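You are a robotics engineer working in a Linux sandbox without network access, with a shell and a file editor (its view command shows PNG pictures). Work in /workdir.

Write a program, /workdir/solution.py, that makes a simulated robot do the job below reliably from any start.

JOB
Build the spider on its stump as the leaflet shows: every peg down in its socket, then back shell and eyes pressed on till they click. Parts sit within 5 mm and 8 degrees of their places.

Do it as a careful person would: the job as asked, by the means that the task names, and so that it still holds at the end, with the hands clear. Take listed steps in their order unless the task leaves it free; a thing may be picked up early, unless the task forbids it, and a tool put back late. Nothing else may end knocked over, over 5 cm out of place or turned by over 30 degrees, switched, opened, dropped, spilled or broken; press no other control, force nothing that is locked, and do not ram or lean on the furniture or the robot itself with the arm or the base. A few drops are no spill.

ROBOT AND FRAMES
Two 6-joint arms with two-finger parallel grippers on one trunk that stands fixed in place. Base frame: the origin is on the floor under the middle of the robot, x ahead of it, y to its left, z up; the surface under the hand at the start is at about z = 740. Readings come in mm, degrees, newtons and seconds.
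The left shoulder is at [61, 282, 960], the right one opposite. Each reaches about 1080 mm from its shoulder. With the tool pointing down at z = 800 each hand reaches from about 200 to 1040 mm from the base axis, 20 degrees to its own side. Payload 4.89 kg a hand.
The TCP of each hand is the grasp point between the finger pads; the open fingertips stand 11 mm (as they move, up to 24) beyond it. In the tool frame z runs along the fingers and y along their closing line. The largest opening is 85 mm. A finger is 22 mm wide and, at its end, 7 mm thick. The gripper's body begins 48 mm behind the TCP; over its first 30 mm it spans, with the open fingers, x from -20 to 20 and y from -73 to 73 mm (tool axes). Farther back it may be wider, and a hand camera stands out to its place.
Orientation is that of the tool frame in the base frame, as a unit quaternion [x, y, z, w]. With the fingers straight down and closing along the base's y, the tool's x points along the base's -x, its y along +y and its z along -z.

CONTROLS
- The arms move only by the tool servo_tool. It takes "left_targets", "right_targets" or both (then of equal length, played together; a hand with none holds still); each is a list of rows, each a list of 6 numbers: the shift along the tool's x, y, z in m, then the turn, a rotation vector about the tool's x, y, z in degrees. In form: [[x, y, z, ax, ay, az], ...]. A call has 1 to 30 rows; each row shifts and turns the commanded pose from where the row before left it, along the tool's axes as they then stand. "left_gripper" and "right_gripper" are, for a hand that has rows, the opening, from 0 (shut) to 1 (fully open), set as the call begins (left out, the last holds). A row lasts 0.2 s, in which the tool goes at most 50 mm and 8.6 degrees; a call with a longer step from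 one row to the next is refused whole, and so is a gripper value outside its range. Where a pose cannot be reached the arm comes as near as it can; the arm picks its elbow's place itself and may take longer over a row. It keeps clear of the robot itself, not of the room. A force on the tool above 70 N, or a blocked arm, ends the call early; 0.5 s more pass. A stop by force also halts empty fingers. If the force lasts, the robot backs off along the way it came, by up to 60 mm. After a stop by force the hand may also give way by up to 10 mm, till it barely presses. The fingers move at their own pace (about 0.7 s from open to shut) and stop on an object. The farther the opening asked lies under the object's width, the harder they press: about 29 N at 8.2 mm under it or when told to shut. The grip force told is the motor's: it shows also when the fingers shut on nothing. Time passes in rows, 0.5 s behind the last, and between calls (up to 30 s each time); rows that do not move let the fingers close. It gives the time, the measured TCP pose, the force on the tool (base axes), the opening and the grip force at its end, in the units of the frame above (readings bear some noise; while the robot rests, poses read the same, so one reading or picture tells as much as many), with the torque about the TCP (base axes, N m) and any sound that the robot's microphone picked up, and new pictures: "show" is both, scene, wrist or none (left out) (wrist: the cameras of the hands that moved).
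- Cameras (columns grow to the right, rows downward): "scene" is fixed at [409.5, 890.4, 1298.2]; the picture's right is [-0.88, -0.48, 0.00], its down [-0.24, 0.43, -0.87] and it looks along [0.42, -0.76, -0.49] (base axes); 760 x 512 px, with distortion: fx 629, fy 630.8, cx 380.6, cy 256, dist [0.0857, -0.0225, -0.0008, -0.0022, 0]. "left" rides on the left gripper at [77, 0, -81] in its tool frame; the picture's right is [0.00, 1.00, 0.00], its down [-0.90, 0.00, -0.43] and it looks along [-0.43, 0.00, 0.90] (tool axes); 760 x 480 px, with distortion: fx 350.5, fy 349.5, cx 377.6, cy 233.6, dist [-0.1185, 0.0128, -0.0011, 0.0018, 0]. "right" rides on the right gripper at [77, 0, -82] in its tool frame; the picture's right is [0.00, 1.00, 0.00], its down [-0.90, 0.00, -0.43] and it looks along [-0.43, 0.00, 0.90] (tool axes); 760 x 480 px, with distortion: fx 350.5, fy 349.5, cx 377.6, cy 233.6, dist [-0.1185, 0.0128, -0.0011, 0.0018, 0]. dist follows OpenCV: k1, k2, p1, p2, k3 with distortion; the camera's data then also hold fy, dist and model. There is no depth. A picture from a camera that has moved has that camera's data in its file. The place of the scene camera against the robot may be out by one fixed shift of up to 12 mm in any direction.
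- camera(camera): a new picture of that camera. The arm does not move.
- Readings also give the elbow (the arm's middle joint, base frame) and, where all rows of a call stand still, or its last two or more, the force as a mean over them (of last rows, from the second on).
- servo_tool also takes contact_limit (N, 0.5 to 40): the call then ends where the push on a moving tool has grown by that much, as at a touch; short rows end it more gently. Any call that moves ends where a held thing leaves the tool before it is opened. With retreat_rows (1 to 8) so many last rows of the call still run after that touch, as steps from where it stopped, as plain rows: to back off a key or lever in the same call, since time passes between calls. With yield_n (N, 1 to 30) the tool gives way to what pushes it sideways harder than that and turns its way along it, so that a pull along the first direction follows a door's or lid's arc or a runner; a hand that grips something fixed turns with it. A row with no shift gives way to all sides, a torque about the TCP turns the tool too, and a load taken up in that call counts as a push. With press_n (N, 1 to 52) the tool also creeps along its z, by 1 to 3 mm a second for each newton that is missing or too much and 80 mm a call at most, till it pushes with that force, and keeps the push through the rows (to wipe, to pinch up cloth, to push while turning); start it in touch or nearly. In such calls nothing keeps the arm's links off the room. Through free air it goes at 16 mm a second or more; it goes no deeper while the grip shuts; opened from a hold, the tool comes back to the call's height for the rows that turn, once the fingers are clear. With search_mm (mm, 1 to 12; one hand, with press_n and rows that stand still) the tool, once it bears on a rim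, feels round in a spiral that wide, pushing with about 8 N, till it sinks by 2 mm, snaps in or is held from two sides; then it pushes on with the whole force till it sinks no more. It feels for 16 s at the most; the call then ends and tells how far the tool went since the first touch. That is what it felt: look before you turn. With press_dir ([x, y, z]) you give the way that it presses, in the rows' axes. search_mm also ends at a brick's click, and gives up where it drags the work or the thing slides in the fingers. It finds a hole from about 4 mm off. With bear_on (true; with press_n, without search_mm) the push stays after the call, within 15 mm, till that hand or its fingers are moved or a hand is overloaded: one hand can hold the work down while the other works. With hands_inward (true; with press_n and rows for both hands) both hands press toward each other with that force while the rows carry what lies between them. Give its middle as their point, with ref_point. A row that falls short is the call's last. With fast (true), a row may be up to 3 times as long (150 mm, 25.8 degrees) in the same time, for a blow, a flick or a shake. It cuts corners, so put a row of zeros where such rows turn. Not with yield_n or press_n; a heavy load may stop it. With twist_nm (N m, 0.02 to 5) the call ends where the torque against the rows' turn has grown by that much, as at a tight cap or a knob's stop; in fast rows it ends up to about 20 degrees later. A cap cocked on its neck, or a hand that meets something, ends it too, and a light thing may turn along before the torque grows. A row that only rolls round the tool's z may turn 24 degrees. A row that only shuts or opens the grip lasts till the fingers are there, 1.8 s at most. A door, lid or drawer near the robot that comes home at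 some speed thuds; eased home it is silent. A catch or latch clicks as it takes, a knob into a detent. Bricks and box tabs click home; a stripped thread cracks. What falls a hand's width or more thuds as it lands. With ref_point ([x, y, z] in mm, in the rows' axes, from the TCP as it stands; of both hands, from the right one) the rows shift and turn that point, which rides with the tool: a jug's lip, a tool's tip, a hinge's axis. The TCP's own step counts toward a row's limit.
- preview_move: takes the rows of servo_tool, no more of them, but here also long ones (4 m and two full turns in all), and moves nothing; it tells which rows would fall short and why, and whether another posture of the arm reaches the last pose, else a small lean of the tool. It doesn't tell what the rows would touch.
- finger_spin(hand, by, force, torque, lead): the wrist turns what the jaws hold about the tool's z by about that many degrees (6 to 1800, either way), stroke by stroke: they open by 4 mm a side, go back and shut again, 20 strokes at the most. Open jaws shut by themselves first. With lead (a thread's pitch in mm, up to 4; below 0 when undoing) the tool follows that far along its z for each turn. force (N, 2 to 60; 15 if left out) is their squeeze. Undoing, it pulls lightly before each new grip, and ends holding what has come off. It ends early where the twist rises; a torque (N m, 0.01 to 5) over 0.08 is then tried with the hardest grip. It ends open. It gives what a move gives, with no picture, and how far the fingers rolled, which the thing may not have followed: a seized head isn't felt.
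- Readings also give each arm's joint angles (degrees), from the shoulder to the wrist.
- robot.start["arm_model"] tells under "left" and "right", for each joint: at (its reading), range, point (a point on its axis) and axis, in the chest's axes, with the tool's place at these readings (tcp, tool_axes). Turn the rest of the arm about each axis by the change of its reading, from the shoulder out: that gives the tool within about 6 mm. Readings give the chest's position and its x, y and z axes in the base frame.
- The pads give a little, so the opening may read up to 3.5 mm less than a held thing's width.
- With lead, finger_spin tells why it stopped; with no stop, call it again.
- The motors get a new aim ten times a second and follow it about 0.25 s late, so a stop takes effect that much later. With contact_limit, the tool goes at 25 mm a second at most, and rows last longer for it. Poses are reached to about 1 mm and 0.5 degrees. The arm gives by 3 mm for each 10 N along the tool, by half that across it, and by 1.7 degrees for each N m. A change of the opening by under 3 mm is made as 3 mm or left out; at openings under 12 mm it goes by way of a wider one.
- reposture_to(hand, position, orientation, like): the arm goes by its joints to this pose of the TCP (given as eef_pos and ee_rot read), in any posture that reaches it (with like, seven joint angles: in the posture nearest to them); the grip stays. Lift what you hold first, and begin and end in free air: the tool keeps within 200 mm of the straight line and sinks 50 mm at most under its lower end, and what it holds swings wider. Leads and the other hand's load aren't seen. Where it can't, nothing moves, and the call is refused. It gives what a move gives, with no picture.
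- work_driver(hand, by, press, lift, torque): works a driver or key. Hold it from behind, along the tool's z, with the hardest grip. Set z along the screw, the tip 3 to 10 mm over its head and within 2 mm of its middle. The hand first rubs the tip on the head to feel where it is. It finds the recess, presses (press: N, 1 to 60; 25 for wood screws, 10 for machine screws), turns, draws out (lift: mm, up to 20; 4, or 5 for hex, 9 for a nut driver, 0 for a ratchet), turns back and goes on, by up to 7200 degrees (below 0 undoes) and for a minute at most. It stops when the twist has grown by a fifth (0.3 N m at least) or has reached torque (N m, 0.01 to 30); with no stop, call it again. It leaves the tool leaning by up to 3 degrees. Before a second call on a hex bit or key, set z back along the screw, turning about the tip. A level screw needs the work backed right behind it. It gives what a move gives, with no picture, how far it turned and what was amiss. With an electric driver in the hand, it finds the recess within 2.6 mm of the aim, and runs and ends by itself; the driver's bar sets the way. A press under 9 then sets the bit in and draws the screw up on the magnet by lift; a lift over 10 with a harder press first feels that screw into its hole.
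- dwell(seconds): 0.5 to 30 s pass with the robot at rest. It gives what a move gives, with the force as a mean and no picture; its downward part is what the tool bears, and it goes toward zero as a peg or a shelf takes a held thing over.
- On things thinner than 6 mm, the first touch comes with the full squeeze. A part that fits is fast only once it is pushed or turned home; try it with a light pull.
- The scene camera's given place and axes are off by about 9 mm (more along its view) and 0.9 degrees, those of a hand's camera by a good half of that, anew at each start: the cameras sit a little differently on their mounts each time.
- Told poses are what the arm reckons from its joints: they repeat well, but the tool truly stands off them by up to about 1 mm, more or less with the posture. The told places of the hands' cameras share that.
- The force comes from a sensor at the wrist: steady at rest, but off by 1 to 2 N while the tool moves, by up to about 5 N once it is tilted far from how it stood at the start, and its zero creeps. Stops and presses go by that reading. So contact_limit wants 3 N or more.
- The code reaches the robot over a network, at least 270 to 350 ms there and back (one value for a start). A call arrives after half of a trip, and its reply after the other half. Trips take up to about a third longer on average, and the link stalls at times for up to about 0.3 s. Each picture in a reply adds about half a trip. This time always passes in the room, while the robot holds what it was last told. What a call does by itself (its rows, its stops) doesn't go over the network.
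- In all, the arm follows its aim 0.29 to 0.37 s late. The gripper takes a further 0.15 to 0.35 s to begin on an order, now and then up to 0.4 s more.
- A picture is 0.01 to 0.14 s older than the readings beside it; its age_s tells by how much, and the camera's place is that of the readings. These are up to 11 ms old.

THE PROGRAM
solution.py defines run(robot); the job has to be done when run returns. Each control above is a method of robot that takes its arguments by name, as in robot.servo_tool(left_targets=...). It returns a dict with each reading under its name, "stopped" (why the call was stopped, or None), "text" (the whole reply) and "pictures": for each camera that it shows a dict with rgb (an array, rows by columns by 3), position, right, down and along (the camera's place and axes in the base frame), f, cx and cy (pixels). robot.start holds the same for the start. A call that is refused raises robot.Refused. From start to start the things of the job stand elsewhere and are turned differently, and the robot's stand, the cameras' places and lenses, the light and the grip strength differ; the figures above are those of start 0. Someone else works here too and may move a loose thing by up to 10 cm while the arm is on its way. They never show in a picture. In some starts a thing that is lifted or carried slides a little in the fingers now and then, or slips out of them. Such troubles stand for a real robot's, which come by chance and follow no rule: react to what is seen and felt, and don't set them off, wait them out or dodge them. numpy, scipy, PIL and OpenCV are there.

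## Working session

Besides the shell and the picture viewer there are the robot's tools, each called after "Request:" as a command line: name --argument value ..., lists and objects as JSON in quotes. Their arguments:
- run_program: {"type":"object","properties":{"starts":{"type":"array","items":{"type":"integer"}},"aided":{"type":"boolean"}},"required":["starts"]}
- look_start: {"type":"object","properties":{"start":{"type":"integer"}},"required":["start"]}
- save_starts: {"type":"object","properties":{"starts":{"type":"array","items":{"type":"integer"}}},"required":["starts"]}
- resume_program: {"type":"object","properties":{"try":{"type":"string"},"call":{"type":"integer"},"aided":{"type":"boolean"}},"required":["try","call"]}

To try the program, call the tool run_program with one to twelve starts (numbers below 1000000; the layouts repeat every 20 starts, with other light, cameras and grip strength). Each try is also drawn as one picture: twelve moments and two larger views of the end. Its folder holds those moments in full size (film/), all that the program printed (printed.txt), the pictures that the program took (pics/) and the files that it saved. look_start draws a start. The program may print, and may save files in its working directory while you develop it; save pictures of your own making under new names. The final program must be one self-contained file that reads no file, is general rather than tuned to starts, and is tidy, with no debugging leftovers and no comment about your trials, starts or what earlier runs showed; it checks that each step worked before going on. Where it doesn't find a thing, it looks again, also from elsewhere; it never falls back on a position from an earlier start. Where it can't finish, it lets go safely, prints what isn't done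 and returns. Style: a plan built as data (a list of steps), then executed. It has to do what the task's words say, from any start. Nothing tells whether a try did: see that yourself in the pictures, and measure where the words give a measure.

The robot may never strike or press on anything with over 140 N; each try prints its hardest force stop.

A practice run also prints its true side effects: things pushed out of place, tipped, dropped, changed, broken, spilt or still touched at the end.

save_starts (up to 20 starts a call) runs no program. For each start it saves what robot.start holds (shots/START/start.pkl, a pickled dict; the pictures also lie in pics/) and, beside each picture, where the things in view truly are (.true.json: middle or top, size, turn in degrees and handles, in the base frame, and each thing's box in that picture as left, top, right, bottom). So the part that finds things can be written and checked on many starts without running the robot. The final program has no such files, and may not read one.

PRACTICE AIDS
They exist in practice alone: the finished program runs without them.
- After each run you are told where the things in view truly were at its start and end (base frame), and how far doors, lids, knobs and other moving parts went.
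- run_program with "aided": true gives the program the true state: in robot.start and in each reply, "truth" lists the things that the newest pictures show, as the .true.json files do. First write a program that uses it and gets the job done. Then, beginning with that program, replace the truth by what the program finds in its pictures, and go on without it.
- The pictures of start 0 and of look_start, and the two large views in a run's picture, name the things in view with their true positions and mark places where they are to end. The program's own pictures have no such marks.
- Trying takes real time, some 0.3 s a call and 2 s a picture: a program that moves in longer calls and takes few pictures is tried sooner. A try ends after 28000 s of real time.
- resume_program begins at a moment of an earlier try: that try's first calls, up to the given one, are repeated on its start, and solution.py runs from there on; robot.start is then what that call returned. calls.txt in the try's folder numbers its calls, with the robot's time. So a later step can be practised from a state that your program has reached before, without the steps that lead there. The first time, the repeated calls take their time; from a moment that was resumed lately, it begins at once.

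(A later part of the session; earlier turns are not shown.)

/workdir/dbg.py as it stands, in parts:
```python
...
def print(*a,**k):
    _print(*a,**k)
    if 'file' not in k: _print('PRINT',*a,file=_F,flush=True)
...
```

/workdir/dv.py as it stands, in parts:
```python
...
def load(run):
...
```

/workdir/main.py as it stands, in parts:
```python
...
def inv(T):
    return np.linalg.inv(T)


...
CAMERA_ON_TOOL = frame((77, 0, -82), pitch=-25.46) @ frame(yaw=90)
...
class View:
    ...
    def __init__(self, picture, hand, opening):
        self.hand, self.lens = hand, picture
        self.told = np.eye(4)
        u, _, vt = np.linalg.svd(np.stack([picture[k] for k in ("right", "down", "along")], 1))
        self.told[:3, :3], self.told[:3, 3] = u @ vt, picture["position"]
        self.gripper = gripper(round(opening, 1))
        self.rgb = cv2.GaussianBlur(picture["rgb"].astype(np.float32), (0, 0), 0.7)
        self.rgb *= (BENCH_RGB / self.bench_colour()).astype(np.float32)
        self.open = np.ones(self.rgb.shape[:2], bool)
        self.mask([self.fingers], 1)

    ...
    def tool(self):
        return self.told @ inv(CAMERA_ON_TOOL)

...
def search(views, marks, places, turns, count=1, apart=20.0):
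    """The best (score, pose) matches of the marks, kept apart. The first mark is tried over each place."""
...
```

```bash
cd /workdir; cat > rep2.py <<'E'
import sys,re,glob
for d in sys.argv[1:]:
  for f in sorted(glob.glob(f'/workdir/runs/{d}*/dev.txt')):
    print('==',f.split('/')[-2]);last='';k=0;seen={}
    for l in open(f).read().split('\n'):
        m=re.match(r'\[(\d+)\]',l)
        if m: k=m[1]
        o=None
        if l.startswith('DROP'): o='\n'+l;seen={}
        m=re.match(r'SPOT (.*?) \[.*?\] (\d+) ([\d.]+) (.*)',l)
        if m and (m[2]!='300' or float(m[3])>.3): o=f"S{m[2]}@{k}:{m[3]}{m[4].replace(' ','')}"
        if l.startswith('CHOICE') and ('pass' in l or 'None' in l or not re.search(r"'goal', \[.*?, .*?, 7[89]\d\.0\]",l) or int(re.search(r'tilt (\d+)',l)[1])>10): o='C'+re.sub(r"[' ]",'',l[l.index('tilt'):]).replace('cost',' ')
        m=re.match(r'   CLOSE (\w+) want ([\d.]+) got ([\d.]+) off (.*)',l)
        if m and abs(float(m[2])-float(m[3]))>2: o=f'CLOSE@{k} {m[2]}/{m[3]} {m[4]}'
        if l.startswith('PRINT') and not any(x in l for x in('no hand','not to be seen.')): o='<'+l[6:60].replace('Trying again: the ','')+f'@{k}>'
        if o:
            key=re.sub(r'[\d.@-]+','',o)[:14];seen[key]=seen.get(key,0)+1
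            if seen[key]<=3 and o!=last: print(o,end=' ')
            last=o
    print()
E
python3 rep2.py 016 | cut -c1-520
```

```text
== 016_start0
Ctilt0 2.01(left,14.9,lean,15,goal,[680.0,-130.0,740.0],0,)4 
DROP abdomen 0.43 [859.79, 370.74, 920.15] <abdomen has slipped out of the finge@26> S300@30:0.89([1023.9,439.3,760.6],44) S190@32:0.26([1013.8,434.4,763.0],125) S300@36:0.33([1121.4,126.1,762.4],91) S190@36:0.0False S190@64:0.0False Ctilt21 infNone0 <GIVEN UP abdomen the tries are used up@88> 
DROP long leg 1.11 [766.71, 73.0, 856.37] <long leg has slipped out of the fing@90> S300@94:0.97([728.4,80.4,746.6],88) S190@98:0.93([728.5,80.4,746.9],88) Ctilt88 11.26(left,8.0,lean,90,goal,[527.0,11.0,925.0],46,pass)1 <FITTED long leg@106> 
DROP short leg 0.6 [815.4, 268.2, 921.21] <short leg has slipped out of the fin@108> S300@112:0.93([757.7,196.2,746.6],119) S190@116:0.91([757.7,196.1,747.2],118) Ctilt118 infNone2 <GIVEN UP short leg the tries are used up@116> 
DROP feeler 0.34 [784.17, 236.07, 921.98] <feeler has slipped out of the finger@118> S300@130:0.68([652.7,392.1,745.7],88) S190@134:0.71([652.9,391.8,746.2],89) Ctilt89 13.62(left,18.5,lean,90,goal,[583.0,2.0,934.0],45,pass)1 <feeler has slipped out of the finger@139> S300@143:0.71([598.0,66.4,746.5],88) Ctilt89 13.62(right,8.0,lean,90,goal,[558.0,-0.0,935.0],46,pass)0 <FITTED feeler@154> 
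DROP back shell 0.1 [667.48, -244.32, 905.42] <back shell has slipped out of the fi@156> S300@160:0.66([668.2,-243.2,759.4],4) S190@164:0.69([667.3,-244.3,760.1],1) <FITTED back shell@167> Ctilt0 2.1(left,14.9,lean,0,goal,[779.0,113.0,800.0],0,)6 
DROP eye 0.61 [738.61, 13.99, 906.67] <eye has slipped out of the fingers.@169> S300@173:0.9([729.4,8.3,749.0],2) S190@177:0.91([729.3,8.2,748.9],1) Ctilt0 2.56(left,14.9,lean,0,goal,[779.0,113.0,800.0],0,)6 <eye would not click on.@185> Ctilt0 2.1(left,14.9,lean,0,goal,[779.0,113.0,800.0],0,)6 <FITTED eye@193> 
== 016_start1

DROP abdomen 0.92 [855.76, 65.0, 917.24] <abdomen has slipped out of the finge@25> S300@29:0.62([879.9,178.6,764.3],115) S190@33:0.61([880.6,178.9,762.7],95) Ctilt95 infNone0 <GIVEN UP abdomen the tries are used up@33> 
DROP long leg 0.8 [778.09, -96.54, 922.49] <long leg has slipped out of the fing@35> S300@39:0.95([746.4,-104.6,746.0],88) S190@42:0.9([746.4,-104.5,746.4],88) Ctilt88 infNone1 Ctilt88 infNone0 <GIVEN UP long leg the tries are used up@42> 
DROP short leg 0.26 [832.52, 214.04, 922.02] <short leg has slipped out of the fin@44> S300@48:0.89([871.3,247.2,747.1],87) S190@50:0.88([871.2,247.2,746.3],88) Ctilt88 infNone1 Ctilt88 infNone0 <GIVEN UP short leg the tries are used up@50> 
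DROP feeler 1.03 [721.92, 45.94, 848.56] <feeler has slipped out of the finger@52> S300@56:0.63([639.4,44.6,746.1],89) S190@60:0.62([639.9,44.7,746.0],89) Ctilt89 14.07(right,8.0,lean,90,goal,[558.0,-0.0,935.0],46,pass)1 <FITTED feeler@68> 
DROP back shell 0.34 [701.36, -242.71, 906.2] <back shell has slipped out of the fi@70> S300@74:0.9([701.9,-251.2,752.8],131) S190@78:0.91([702.0,-251.2,752.7],131) Ctilt131 11.64(left,52.0,lean,120,goal,[590.0,10.0,937.0],60,pass)8 <FITTED back shell@84> 
DROP eye 0.95 [781.06, -15.74, 906.95] <eye has slipped out of the fingers.@86> <GIVEN UP eye the tries are used up@182> 
== 016_start2
Ctilt0 0.81(right,14.9,lean,0,goal,[680.0,-330.0,740.0],0,)1 
DROP abdomen 0.62 [820.24, 92.21, 916.99] <abdomen has slipped out of the finge@27> S300@31:0.79([992.5,24.4,762.3],63) S190@32:0.0False S300@36:0.84([992.8,25.9,762.3],64) S190@37:0.0False S300@49:0.31([1045.1,-206.2,771.8],81) S190@49:0.0False <GIVEN UP abdomen the tries are used up@131> 
DROP long leg 0.74 [782.26, -104.17, 921.34] <long leg has slipped out of the fing@133> S300@137:0.98([615.4,-82.6,746.6],88) S190@141:0.95([615.2,-82.9,746.6],88) Ctilt88 11.54(right,18.5,lean,90,goal,[576.0,-7.0,929.0],46,pass)1 <FITTED long leg@149> 
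DROP short leg 0.71 [833.93, -101.51, 923.19] <short leg has slipped out of the fin@151> S300@155:0.95([758.8,-161.5,746.8],88) S190@159:0.96([759.0,-161.7,746.8],88) Ctilt88 12.27(right,8.0,lean,90,goal,[537.0,-7.0,928.0],46,pass)1 <FITTED short leg@167> 
DROP feeler 1.06 [722.69, -53.78, 848.68] <feeler has slipped out of the finger@169> S300@173:0.76([641.6,-67.7,746.4],88) S190@177:0.73([642.0,-67.7,745.7],89) Ctilt89 14.02(right,18.5,lean,90,goal,[583.0,-2.0,934.0],45,pass)1 <FITTED feeler@185> Ctilt0 1.58(right,25.6,lean,20,goal,[620.0,-380.0,740.0],0,)1 
DROP back shell 0.78 [780.67, -139.94, 906.91] <back shell has slipped out of the fi@189> S300@193:0.82([763.2,-160.0,760.3],1) S190@196:0.83([763.0,-159.9,760.5],0) <FITTED back shell@199> Ctilt0 2.09(right,14.9,lean,0,goal,[779.0,-62.0,800.0],0,)4 Ctilt0 2.09(left,14.9,lean,0,goal,[779.0,-62.0,800.0],0,)4 
DROP eye 0.43 [703.86, -160.95, 906.46] <eye has slipped out of the fingers.@202> S300@206:0.94([639.2,-150.1,748.2],86) S190@210:0.96([639.4,-150.2,748.2],87) Ctilt90 6.95(right,14.9,lean,60,goal,[680.0,-330.0,743.0],22,)11 Ctilt0 2.09(right,14.9,lean,0,goal,[779.0,-62.0,800.0],0,)4 <FITTED eye@217> 
== 016_start3

DROP abdomen 0.8 [850.66, 63.73, 918.05] <abdomen has slipped out of the finge@26> S300@30:0.9([755.4,85.4,760.2],129) S190@34:0.88([755.8,85.6,760.0],133) Ctilt133 13.22(left,10.0,lean,160,goal,[590.0,5.0,963.0],88,pass)0 <FITTED abdomen@42> 
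DROP long leg 1.07 [884.52, -76.98, 857.19] <long leg has slipped out of the fing@44> S300@48:0.96([879.3,-118.2,747.9],88) S190@52:0.91([879.5,-118.3,747.7],88) Ctilt88 infNone1 Ctilt88 infNone0 <GIVEN UP long leg the tries are used up@52> 
DROP short leg 0.64 [813.93, 108.17, 921.99] <short leg has slipped out of the fin@54> S300@58:0.91([843.3,140.8,746.1],88) S190@58:0.0False S300@62:0.91([843.0,142.5,746.9],88) S190@62:0.0False S300@66:0.92([842.9,140.9,746.8],87) S190@66:0.0False <GIVEN UP short leg the tries are used up@150> 
DROP feeler 0.59 [761.43, -90.72, 922.24] <feeler has slipped out of the finger@152> S300@156:0.81([742.6,-76.2,746.9],90) S190@158:0.55([743.4,-76.5,745.3],109) Ctilt109 13.33(right,8.0,lean,87,goal,[621.0,6.0,929.0],45,pass)2 S300@163:0.77([742.5,-76.2,746.5],91) Ctilt91 15.44(right,8.0,lean,87,goal,[617.0,-2.0,923.0],47,pass)0 <FITTED feeler@178> 
DROP back shell 0.3 [674.74, -290.18, 906.63] <back shell has slipped out of the fi@180> S300@184:0.85([650.7,-264.3,761.3],1) S190@187:0.83([650.5,-264.4,761.3],1) <FITTED back shell@190> Ctilt0 2.11(right,14.9,lean,0,goal,[780.0,-11.0,800.0],0,)3 
DROP eye 0.38 [719.33, -233.34, 905.82] <eye has slipped out of the fingers.@192> S300@196:0.92([718.5,-233.4,750.0],1) S190@200:0.9([718.7,-233.6,749.5],0) Ctilt0 2.12(right,14.9,lean,0,goal,[780.0,-11.0,800.0],0,)6 <FITTED eye@204> 
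== 016_start4

DROP abdomen 0.85 [886.39, 193.87, 919.97] <abdomen has slipped out of the finge@24> S300@28:0.93([910.4,105.1,759.6],136) S190@29:0.0False S300@33:0.52([909.1,105.9,760.4],169) S190@34:0.0False S300@42:0.5([910.1,105.2,760.4],53) S190@43:0.0False <GIVEN UP abdomen the tries are used up@132> 
DROP long leg 0.3 [812.95, 329.15, 921.67] <long leg has slipped out of the fing@134> S300@138:0.93([889.0,320.4,745.6],88) S190@141:0.95([888.8,320.5,745.7],88) Ctilt88 infNone1 Ctilt88 infNone0 <GIVEN UP long leg the tries are used up@141> 
DROP short leg 0.94 [805.64, 70.29, 922.1] <short leg has slipped out of the fin@143> S300@147:0.9([954.5,35.9,745.7],88) S190@148:0.0False S300@152:0.89([955.2,38.3,746.6],88) S190@153:0.0False S300@157:0.84([954.0,35.2,745.8],87) S190@158:0.0False <GIVEN UP short leg the tries are used up@251> 
DROP feeler 0.36 [782.91, 226.91, 921.52] <feeler has slipped out of the finger@253> S300@257:0.76([638.6,441.0,746.4],88) S190@261:0.69([638.7,441.6,745.4],88) Ctilt88 infNone1 Ctilt88 infNone0 <GIVEN UP feeler the tries are used up@261> Ctilt0 0.32(left,25.6,lean,0,goal,[680.0,-140.0,740.0],0,)4 <GIVEN UP back shell the tries are used up@272> Ctilt0 4.7(right,14.9,lean,8,goal,[780.0,138.0,800.0],0,)1 
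DROP eye 0.5 [811.57, -114.75, 905.62] <eye has slipped out of the fingers.@274> S300@278:0.86([810.8,-114.9,747.8],3) S190@282:0.66([814.2,-113.3,744.1],147) Ctilt147 infNone2 <GIVEN UP eye the tries are used up@282> 
== 016_start5

DROP abdomen 0.56 [852.1, 212.45, 919.11] <abdomen has slipped out of the finge@26> S300@30:0.38([846.3,291.9,764.3],156) S190@32:0.22([840.8,292.2,774.6],90) S300@36:0.31([820.8,243.2,788.9],104) Ctilt159 infNone0 <GIVEN UP abdomen the tries are used up@39> 
DROP long leg 0.92 [769.25, 43.9, 921.27] <long leg has slipped out of the fing@41> S300@45:0.9([725.3,-17.5,746.7],87) S190@47:0.91([722.6,-18.0,746.5],88) Ctilt88 11.11(right,18.5,lean,90,goal,[576.0,-7.0,929.0],46,pass)1 <long leg has slipped out of the fing@49> S300@53:0.96([701.0,33.8,746.5],88) Ctilt88 10.23(right,8.0,lean,90,goal,[524.0,-7.0,928.0],46,pass)1 <FITTED long leg@63> 
DROP short leg 0.19 [833.26, 227.83, 922.05] <short leg has slipped out of the fin@65> S300@69:0.94([901.9,67.7,746.2],90) S190@73:0.91([902.1,67.7,746.6],91) Ctilt91 infNone1 Ctilt91 infNone0 <GIVEN UP short leg the tries are used up@73> 
DROP feeler 1.07 [721.98, 47.09, 848.55] <feeler has slipped out of the finger@75> S300@79:0.69([636.2,42.8,747.2],87) S190@83:0.7([636.3,42.8,745.7],89) Ctilt89 14.47(right,18.5,lean,90,goal,[585.0,-3.0,933.0],46,pass)1 <FITTED feeler@91> 
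DROP back shell 0.22 [751.96, -335.33, 906.99] <back shell has slipped out of the fi@93> S300@97:0.85([662.4,-309.5,760.6],1) S190@101:0.82([662.1,-309.3,760.2],0) <FITTED back shell@105> Ctilt0 2.78(right,14.9,lean,0,goal,[779.0,39.0,800.0],0,)2 Ctilt0 2.08(right,14.9,lean,0,goal,[779.0,39.0,800.0],0,)5 
DROP eye 0.75 [750.83, -45.73, 906.54] <eye has slipped out of the fingers.@108> S300@112:0.93([773.2,-61.6,748.6],177) S190@116:0.95([773.2,-60.9,748.4],176) Ctilt180 17.07(right,14.9,lean,135,goal,[670.0,-230.0,750.0],110,)63 S300@122:0.91([665.4,-230.0,748.5],89) Ctilt90 6.94(left,14.9,lean,60,goal,[670.0,-230.0,743.0],22,)11 Ctilt0 2.09(right,14.9,lean,0,goal,[779.0,39.0,800.0],0,)5 Ctilt0 2.09(left,14.9,lean,0,goal,[779.0,39.0,800.0],0,)5 <FITTED eye@134> 
```

```bash
cd /workdir; f=runs/016_start0/dev.txt; n=$(grep -n "^\[177\]" $f | cut -d: -f1); sed -n "$((n+2)),$((n+34))p" $f | grep -v "fit locate" | cut -c1-190; echo ...; n=$(grep -n "^\[135\]" $f | cut -d: -f1); sed -n "$n,$((n+22))p" $f | cut -c1-150; f=runs/016_start5/dev.txt;  n=$(grep -n "^\[48\]" $f | cut -d: -f1); sed -n "$n,$((n+7))p" $f | cut -c1-150; grep -h CLOSE runs/016*/dev.txt | grep -v "want 10.8\|want 14.9\|want 25.6\|want 47.4" | cut -c9-100
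```

```text
CHOICE eye [729.32, 8.24, 748.0] tilt 0 cost 2.56 ('left', 14.9, 'lean', 0, 'goal', [779.0, 113.0, 800.0], 0, '') 6
[178] call 478 take<take left 1591.2 [728.8, 8.5, 811.3] w 28.9
   CLOSE left want 14.9 got 14.9 off [0.17, -0.15, 0.11, -0.24, 0.08, 0.04]
[179] call 482 take<take left 1598.1 [729.0, 7.5, 766.7] w 14.9
   fit take<take eye [179] d [0.3, -0.1, 0.01, -0.0, 0.0, 0.0] s 0.79 at [729.0, 7.3, 740.0]
[180] call 485 sight<sight left 1605.1 [784.3, 100.0, 867.1] w 14.9
   fit sight<sight eye [180] d [-0.13, -0.0, 0.13, -0.03, 0.4, -0.0] s 0.91 at [784.2, 99.9, 840.6]
   fit sight<sight stump [180] d [0.19, -0.11, 0.0, 0.0, -0.0, 0.02] s 0.96 at [826.1, 126.4, 783.1]
   HELD sight eye 180 [-0.07, 0.0, 0.12, -0.03, 0.4, -0.0] 0.91
      press<place_cap [780.9, 113.5, 837.0] [-0.1, -0.1, 0.4] 14.9
   ! call 487 1611.2 press<place_cap ['stopped in row 11 (left hand): the force on the tool changed by as much as '] [781.1, 113.6, 830.7] [-0.5, -0.3, 1.0] 14.9
[181] call 490 sight<sight left 1617.2 [782.9, 100.3, 866.9] w 14.9
   fit sight<sight eye [181] d [-0.06, -0.03, 0.17, -0.04, 0.12, -0.0] s 0.88 at [782.9, 100.0, 840.6]
   fit sight<sight stump [181] d [-0.12, -0.11, -0.02, -0.0, -0.0, 0.01] s 0.93 at [825.8, 126.4, 783.0]
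   HELD sight eye 181 [-0.05, -0.03, 0.17, -0.04, 0.12, -0.0] 0.88
      press<place_cap [778.9, 114.3, 836.4] [0.1, 0.1, 0.2] 14.9
   ! call 492 1622.8 press<place_cap ['stopped in row 9 (left hand): the force on the tool changed by as much as w'] [778.8, 114.2, 830.9] [1.2, 0.0, 1.0] 14.9
[182] call 495 sight<sight left 1628.6 [784.2, 100.3, 866.4] w 14.9
   fit sight<sight eye [182] d [-0.05, -0.0, 0.09, -0.03, -0.01, -0.0] s 0.9 at [784.0, 100.1, 840.1]
   fit sight<sight stump [182] d [0.05, -0.32, -0.03, -0.0, -0.0, 0.02] s 0.96 at [826.0, 126.2, 783.0]
   HELD sight eye 182 [-0.05, 0.0, 0.09, -0.03, -0.01, -0.0] 0.9
      press<place_cap [780.0, 113.1, 836.3] [0.5, -0.4, 0.8] 14.9
   ! call 497 1634.4 press<place_cap ['stopped in row 10 (left hand): the force on the tool changed by as much as '] [780.0, 113.2, 830.3] [0.2, 0.3, 0.6] 14.9
[183] call 500 sight<sight left 1640.3 [784.2, 100.5, 866.7] w 14.9
   fit sight<sight eye [183] d [-0.05, -0.02, 0.06, -0.04, 0.01, 0.0] s 0.93 at [784.0, 100.4, 840.5]
   fit sight<sight stump [183] d [0.0, -0.01, -0.01, -0.0, -0.0, 0.01] s 0.98 at [825.9, 126.5, 783.1]
   HELD sight eye 183 [-0.05, -0.01, 0.06, -0.04, 0.01, 0.0] 0.93
      press<place_cap [779.9, 115.0, 836.5] [-0.1, 0.0, 1.1] 14.9
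   ! call 502 1646.1 press<place_cap ['stopped in row 10 (left hand): the force on the tool changed by as much as '] [779.9, 114.9, 831.4] [-0.2, -0.1, 1.1] 14.9
...
[135] call 326 take<take left 1152.3 [614.9, 382.2, 812.0] w 26.7
   fit locate<take feeler [135] d [0.32, 0.04, -0.04, 0.02, 0.1, -0.04] s 0.65 at [620.4, 384.6, 746.4]
   CLOSE left want 18.5 got 19.2 off [-0.37, 0.42, 0.58, -0.03, 0.02, 0.22]
[136] call 330 take<take left 1159.0 [615.3, 380.3, 766.1] w 19.2
   fit take<take feeler [136] d [-0.49, -0.03, -0.45, -0.07, 0.78, -0.11] s 0.46 at [619.8, 384.3, 746.4]
[137] call 335 side_look<pass_on right 1175.6 [603.8, -81.0, 1017.4] w 23.5
   fit side_look<pass_on feeler [137] d [1.35, -1.31, -0.46, -0.63, -0.83, 0.68] s 0.84 at [584.5, 2.0, 933.7]
   fit side_look<pass_on feeler [137] d [0.14, -5.29, 1.3, -3.23, 1.48, 1.2] s 0.83 at [585.1, 2.9, 932.8]
   fit side_look<pass_on feeler [137] d [-3.56, -2.03, -1.56, 0.7, 0.17, 3.31] s 0.47 at [583.5, 4.7, 942.1]
   fit side_look<pass_on feeler [137] d [-1.73, 5.09, 1.88, 2.97, 5.42, -5.65] s 0.84 at [584.8, 2.5, 933.2]
   CLOSE right want 10.0 got 10.0 off [-0.35, 0.07, -0.46, 0.16, -0.31, 0.3]
[138] call 346 inspect<shift_part right 1201.8 [590.2, -1.2, 951.9] w 10.0
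[139] call 347 side_look<inspect left 1203.2 [589.3, 18.6, 1061.4] w 85.3
   fit side_look<inspect feeler [139] d [-0.42, 0.63, 0.67, 0.03, 1.39, -0.09] s 0.83 at [568.9, 18.6, 933.2]
   fit side_look<inspect feeler [139] d [0.54, -0.07, 1.48, -0.1, -0.69, -0.05] s 0.81 at [568.9, 19.2, 934.0]
   fit side_look<inspect feeler [139] d [0.63, -0.84, 1.56, -0.22, -0.02, -0.27] s 0.76 at [568.9, 19.0, 933.8]
   fit side_look<inspect feeler [139] d [0.82, -0.44, 0.71, -0.04, -0.69, -0.31] s 0.75 at [568.9, 18.8, 933.5]
   fit inspect<shift_part feeler [138] d [-0.5, -0.34, -0.02, -0.22, -0.0, 0.21] s 0.69 at [568.4, 17.9, 932.5]
   fit inspect<shift_part feeler [138] d [1.46, -0.34, 0.03, -0.22, -0.01, 0.21] s 0.69 at [568.3, 17.9, 932.5]
   fit inspect<shift_part feeler [138] d [-2.47, -0.34, -0.05, -0.22, 0.01, 0.22] s 0.71 at [568.4, 17.9, 932.5]
   HELD inspect feeler 139 [-0.26, -0.16, 0.16, -0.22, 1.43, 0.22] 0.83
   HELD sight feeler 139 [0.0, -0.0, 0.0, 0.0, -0.0, -0.0] 0.0
PRINT Trying again: the feeler has slipped out of the fingers.
[48] call 111 take<take right 395.2 [769.6, -55.2, 810.3] w 26.4
   fit locate<take long leg [48] d [0.33, -0.01, -0.4, 0.09, -0.27, 0.52] s 0.81 at [764.0, -49.1, 745.4]
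   CLOSE right want 18.5 got 19.1 off [0.51, -0.05, 0.28, -0.02, 0.21, -0.28]
[49] call 115 take<take right 402.2 [767.9, -55.1, 765.3] w 19.1
   fit take<take long leg [49] d [1.61, -0.07, -0.29, -0.02, 0.34, -0.24] s 0.72 at [763.9, -47.4, 745.5]
PRINT Trying again: the long leg has slipped out of the fingers.
[50] call 118 look_round<spot_lying right 415.5 [690.2, 24.0, 967.3] w 85.1
[51] call 120 look_round<spot_lying right 420.8 [687.5, -5.3, 968.5] w 85.1
 left want 8.0 got 8.4 off [-0.7, -0.19, 0.21, 0.18, -0.3, 0.06]
 left want 10.0 got 10.0 off [0.03, 0.01, -0.01, -0.06, -0.06, -0.33]
 left want 18.5 got 19.2 off [-0.37, 0.42, 0.58, -0.03, 0.02, 0.22]
 right want 10.0 got 10.0 off [-0.35, 0.07, -0.46, 0.16, -0.31, 0.3]
 right want 8.0 got 7.6 off [-0.27, -0.46, -0.2, -0.12, 0.14, 0.14]
 left want 10.0 got 10.0 off [-0.38, 0.11, 0.07, 0.23, 0.03, -0.13]
 right want 10.0 got 10.0 off [-0.33, -0.2, 0.09, -0.05, 0.04, 0.32]
 right want 8.0 got 7.7 off [-1.06, 0.83, -0.71, -0.09, 0.1, -0.07]
 left want 10.0 got 10.0 off [-0.43, -0.16, 0.19, 0.12, 0.14, 0.13]
 left want 52.0 got 52.0 off [0.33, 0.43, -0.38, -0.0, 0.11, -0.09]
 right want 18.5 got 19.1 off [0.11, 0.27, -0.12, -0.01, -0.16, 0.25]
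 right want 8.0 got 8.6 off [0.17, 0.36, -0.61, -0.13, 0.21, 0.2]
 right want 10.0 got 10.1 off [-0.01, 0.32, -0.68, 0.02, -0.22, 0.03]
 right want 18.5 got 19.5 off [-0.22, 0.35, 0.13, 0.07, 0.05, 0.18]
 left want 10.0 got 10.1 off [0.02, -0.23, -0.35, 0.0, -0.02, -0.27]
 left want 10.0 got 10.5 off [-0.38, 0.23, -0.34, -0.07, 0.11, 0.03]
 right want 10.0 got 9.9 off [-0.71, -0.05, 0.51, -0.21, -0.1, -0.18]
 right want 8.0 got 8.2 off [0.26, 0.51, -0.35, -0.09, 0.3, -0.03]
 left want 10.0 got 9.9 off [-0.18, 0.52, -0.1, 0.04, -0.07, 0.06]
 left want 10.0 got 10.0 off [-0.82, -0.27, 0.79, 0.05, 0.04, 0.06]
 right want 18.5 got 19.1 off [0.51, -0.05, 0.28, -0.02, 0.21, -0.28]
 right want 8.0 got 7.3 off [-0.02, -0.67, -0.53, -0.2, -0.14, -0.03]
 right want 10.0 got 9.9 off [-0.25, -0.86, -0.11, -0.19, 0.04, 0.06]
 right want 18.5 got 19.1 off [-0.09, 0.1, 0.42, 0.08, 0.24, -0.0]
 left want 10.0 got 9.9 off [-0.27, 0.35, -0.15, -0.07, -0.12, -0.03]
```

```bash
cd /workdir; cat > t43.py <<'E'
from dv import *
import re,sys
for kind,z0 in(('eye',17),('back shell',8)):
  out=[]
  for f in sorted(glob.glob('/workdir/runs/01[56]*/dev.txt')):
    L=open(f).read().split('\n');log=pickle.load(open(f[:-7]+'log.pkl','rb'))
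    for i,l in enumerate(L):
        m=re.match(r'   HELD sight '+kind+r' (\d+)',l)
        if not m or 'press' not in L[i+1]: continue
        e=log[int(m[1])];fs=e['fits'];P=[x for x in fs if x[0]==kind][0][2];S=[x for x in fs if x[0]=='stump'][0][2]
        v=np.eye(4);v[:3,:3]=np.stack([e['pic'][k] for k in("right","down","along")],1);v[:3,3]=e['pic']['position'];tool=v@inv(CAMERA_ON_TOOL)
        zt=S[2,3]+z0+(tool[2,3]-P[2,3]);blk=[]
        for q in L[i+2:]:
            if q.startswith(('[','CHOICE','PRINT')):break
            blk.append(q)
        zs=[eval(re.findall(r'\[[\d., -]+\]',q)[0])[2]-zt for q in blk if 'press' in q or 'push' in q]
        sn=[j for j,q in enumerate([q for q in blk if 'press' in q or 'push' in q]) if 'snap' in q]
        out.append(f"{f.split('/')[-2][1:].replace('_start','.')}{e['hand'][0]} {zs[0]:.1f}>{zs[-1]:.1f}{'S%d'%sn[0] if sn else '-'}({S[2,3]-782:+.1f},{e['stump'][2,3]-782:+.1f})")
  print(kind,'  '.join(out))
E
python3 t43.py
```

```text
eye 15.20r 4.7>4.7-(+0.4,+0.4)  15.20r 4.7>4.7-(+0.4,+0.4)  15.20r 1.3>-0.3S5(+0.4,+0.4)  15.20l 5.4>5.4-(-0.1,-0.1)  15.20l 0.9>-0.4S3(-0.1,-0.1)  15.21r 1.0>-0.2S4(+0.5,+0.5)  15.21r 0.7>-0.7S3(+0.5,+0.5)  15.22r 0.7>-0.3S3(+0.5,+0.5)  15.22r 0.5>-0.4S3(+0.5,+0.5)  15.33r 1.1>-0.3S4(+0.3,+0.4)  15.33r 1.2>-0.4S3(+0.3,+0.4)  15.35r 1.2>-0.2S3(+0.3,+0.3)  15.35r 5.3>5.3-(+0.3,+0.3)  15.35r 1.3>-0.2S1(+0.3,+0.3)  15.36r 0.8>-0.9S3(+0.7,+0.7)  15.36r 4.1>4.1-(+0.7,+0.7)  15.36r 5.2>5.2-(+0.7,+0.7)  15.36r 0.9>-0.7S4(+0.7,+0.7)  16.0l 4.1>4.1-(+1.1,+1.1)  16.0l 4.5>4.5-(+1.0,+1.1)  16.0l 4.0>4.0-(+1.0,+1.1)  16.0l 5.2>5.2-(+1.1,+1.1)  16.0l 4.0>4.0-(+1.1,+1.1)  16.0l 4.2>4.2-(+1.0,+1.1)  16.0l 4.4>4.4-(+1.0,+1.1)  16.0l 4.5>4.5-(+1.0,+1.1)  16.0l 4.8>4.8-(+1.1,+1.1)  16.0l 4.6>4.6-(+1.1,+1.1)  16.0l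 5.2>5.2-(+1.1,+1.1)  16.0l 0.9>-0.6S4(+1.1,+1.1)  16.2r 5.0>5.0-(+0.6,+0.6)  16.2r 0.7>-0.6S1(+0.6,+0.6)  16.3r 4.6>4.6-(+1.7,+1.7)  16.3r 3.5>-1.5S1(+1.7,+1.7)  16.5l 5.0>5.0-(+0.8,+0.8)  16.5l 4.3>4.3-(+0.8,+0.8)  16.5l 0.8>-0.4S3(+0.8,+0.8)
back shell 15.20l 5.2>5.2-(-0.1,-0.1)  15.20l 1.5>-0.0S7(-0.1,-0.1)  15.21r 4.7>4.7-(+0.5,+0.5)  15.21r 0.2>-1.2S5(+0.5,+0.5)  15.22r 0.6>-0.5S7(+0.5,+0.5)  15.33r 1.2>-0.3S7(+0.3,+0.4)  15.35l 1.7>0.6S7(+0.5,+0.5)  15.36r 1.0>-0.7S6(+0.7,+0.7)  16.0l 0.5>-0.9S5(+1.1,+1.1)  16.1r 0.9>-0.4S6(+0.3,+0.3)  16.2r 0.2>-0.8S5(+0.5,+0.6)  16.3r 1.0>-0.3S7(+1.6,+1.7)  16.5r 5.4>5.4-(+0.6,+0.6)  16.5r 1.2>-0.1S6(+0.6,+0.6)
```

```bash
cd /workdir; cat t23.py | head -40; cat t34.py
```

```text
from t20 import *
def world(s):
    d=start(s);b=Bench(Rb(d));th=things(s)
    Y=np.mean([t['centre'][1] for t in th if 'feeler' in t['name']])
    b.stump=Part(STUMP,frame((825,Y,782)));b.fixtures=[b.stump]
    for t in th:
        K=NM.get(t['name'])
        if K is None: continue
        P=frame((*truthpose(t),740 if K.round else 782),0,0 if K.round or K is ABDOMEN else 1);b.parts.append(Part(K,P))
        if K.stand:b.fixtures.append(Part(K.stand,frame(P[:3,3])))
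    b.bare=lattice(*WORK_AREA,10)+(0,0,740);b.bare=b.bare[b.bare[:,0]>540]
    return b
def lean(c): return round(np.degrees(np.arctan2(c.grip.grasp[0,2],-c.grip.grasp[2,2])))
def txt(c):
    if not c.hand: return 'NONE'
    T=c.part.pose@frame(yaw=c.spin)@c.grip.grasp
    return f"{c.cost:.1f}{c.hand.name[0].upper()}{lean(c)}"+(f"@{c.hand.angles(T)[0]:.0f}/{c.hand.angles(c.goal@c.grip.grasp)[0]:.0f}" if c.part.kind.round else '')+(f" w{c.grip.width} tilt{leaning(T):.0f} then {txt(c.then)}" if c.then else '')+(f' tip{tilt(c.goal):.0f} e{c.grip.effort:.1f}' if not c.then and tilt(c.goal)>5 else '')
if __name__=='__main__':
  for s in map(int,sys.argv[1:]):
    b=world(s);t=time.time();out=[]
    spider = np.vstack([apply(b.stump.pose @ seat, kind.cloud) for kind in SEATS for seat in SEATS[kind]])
    for p in b.parts:
        if p.kind.round and norm(spider[:, :2] - p.pose[:2, 3]).min() < 28 + p.kind.width:
            c=rescue_choice(b,p);out.append(f"stage {p.kind.name} {p.pose[:2,3]}:{txt(c)} ({time.time()-t:.0f}s)");p.pose=c.goal
    for K,seats in SEATS.items():
        for k in range(len(seats)):
            c=next_choice(b,K,seats[k:]);out.append(f"{K.name[:2]}:{txt(c)}")
            if c.goal[2,3]<770:
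                c.part.pose=c.goal;c=next_choice(b,K,seats[k:]);out.append(f"+{txt(c)}")
            c.part.pose=c.goal;c.part.seat=1
    print(s,b.stump.pose[1,3],*out,round(time.time()-t),flush=True)
from t23 import *
def built(s,upto):
    b=world(s)
    for K,seats in SEATS.items():
        if K is upto: break
        for p,seat in zip(b.of_kind(K),seats): p.pose=b.stump.pose@seat;p.seat=seat
    return b
if sys.argv[1]=='map':
    b=built(1,EYE);p=b.of_kind(EYE)[0];b.parts.remove(b.of_kind(EYE)[1]);cl=cKDTree(b.cloud(p))
    for r in (66,80,95,110,125):
        out=[]
        for a in range(0,-181,-15):
            p.pose=frame(b.stump.pose[:3,3]*(1,1,0)+(0,0,740)+apply(frame(yaw=a),(r,0,0)))
            if cl.query(apply(p.pose,EYE.cloud))[0].min()<1.5: out.append('   -   ');continue
            t=time.time();c=rescue_choice(b,p);out.append(f"{c.cost:4.1f}/{time.time()-t:2.0f}")
        print(r,*out,flush=True)
else:
    rng=np.random.default_rng(0)
    for K in [KINDS[k] for k in sys.argv[2:]]:
        for n in range(6):
            b=built(1+n,K);p=b.of_kind(K)[0];cl=cKDTree(b.cloud(p))
            while 1:
                R={ABDOMEN:frame(roll=rng.uniform(0,360)),SHELL:frame(pitch=[180,120][n%2]),EYE:frame(pitch=[180,90][n%2])}.get(K,frame(roll=rng.choice([90,-90])))
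                P=frame((rng.uniform(650,950),rng.uniform(-300,300),0),rng.uniform(0,360))@R;P[2,3]+=739.5-apply(P,K.cloud)[:,2].min()
                if cl.query(apply(P,K.cloud))[0].min()>3: break
            p.pose=settled(K,P);t=time.time();c=next_choice(b,K,SEATS[K]);print(K.name,p.core,round(tilt(P)),txt(c),round(time.time()-t),flush=True)
```

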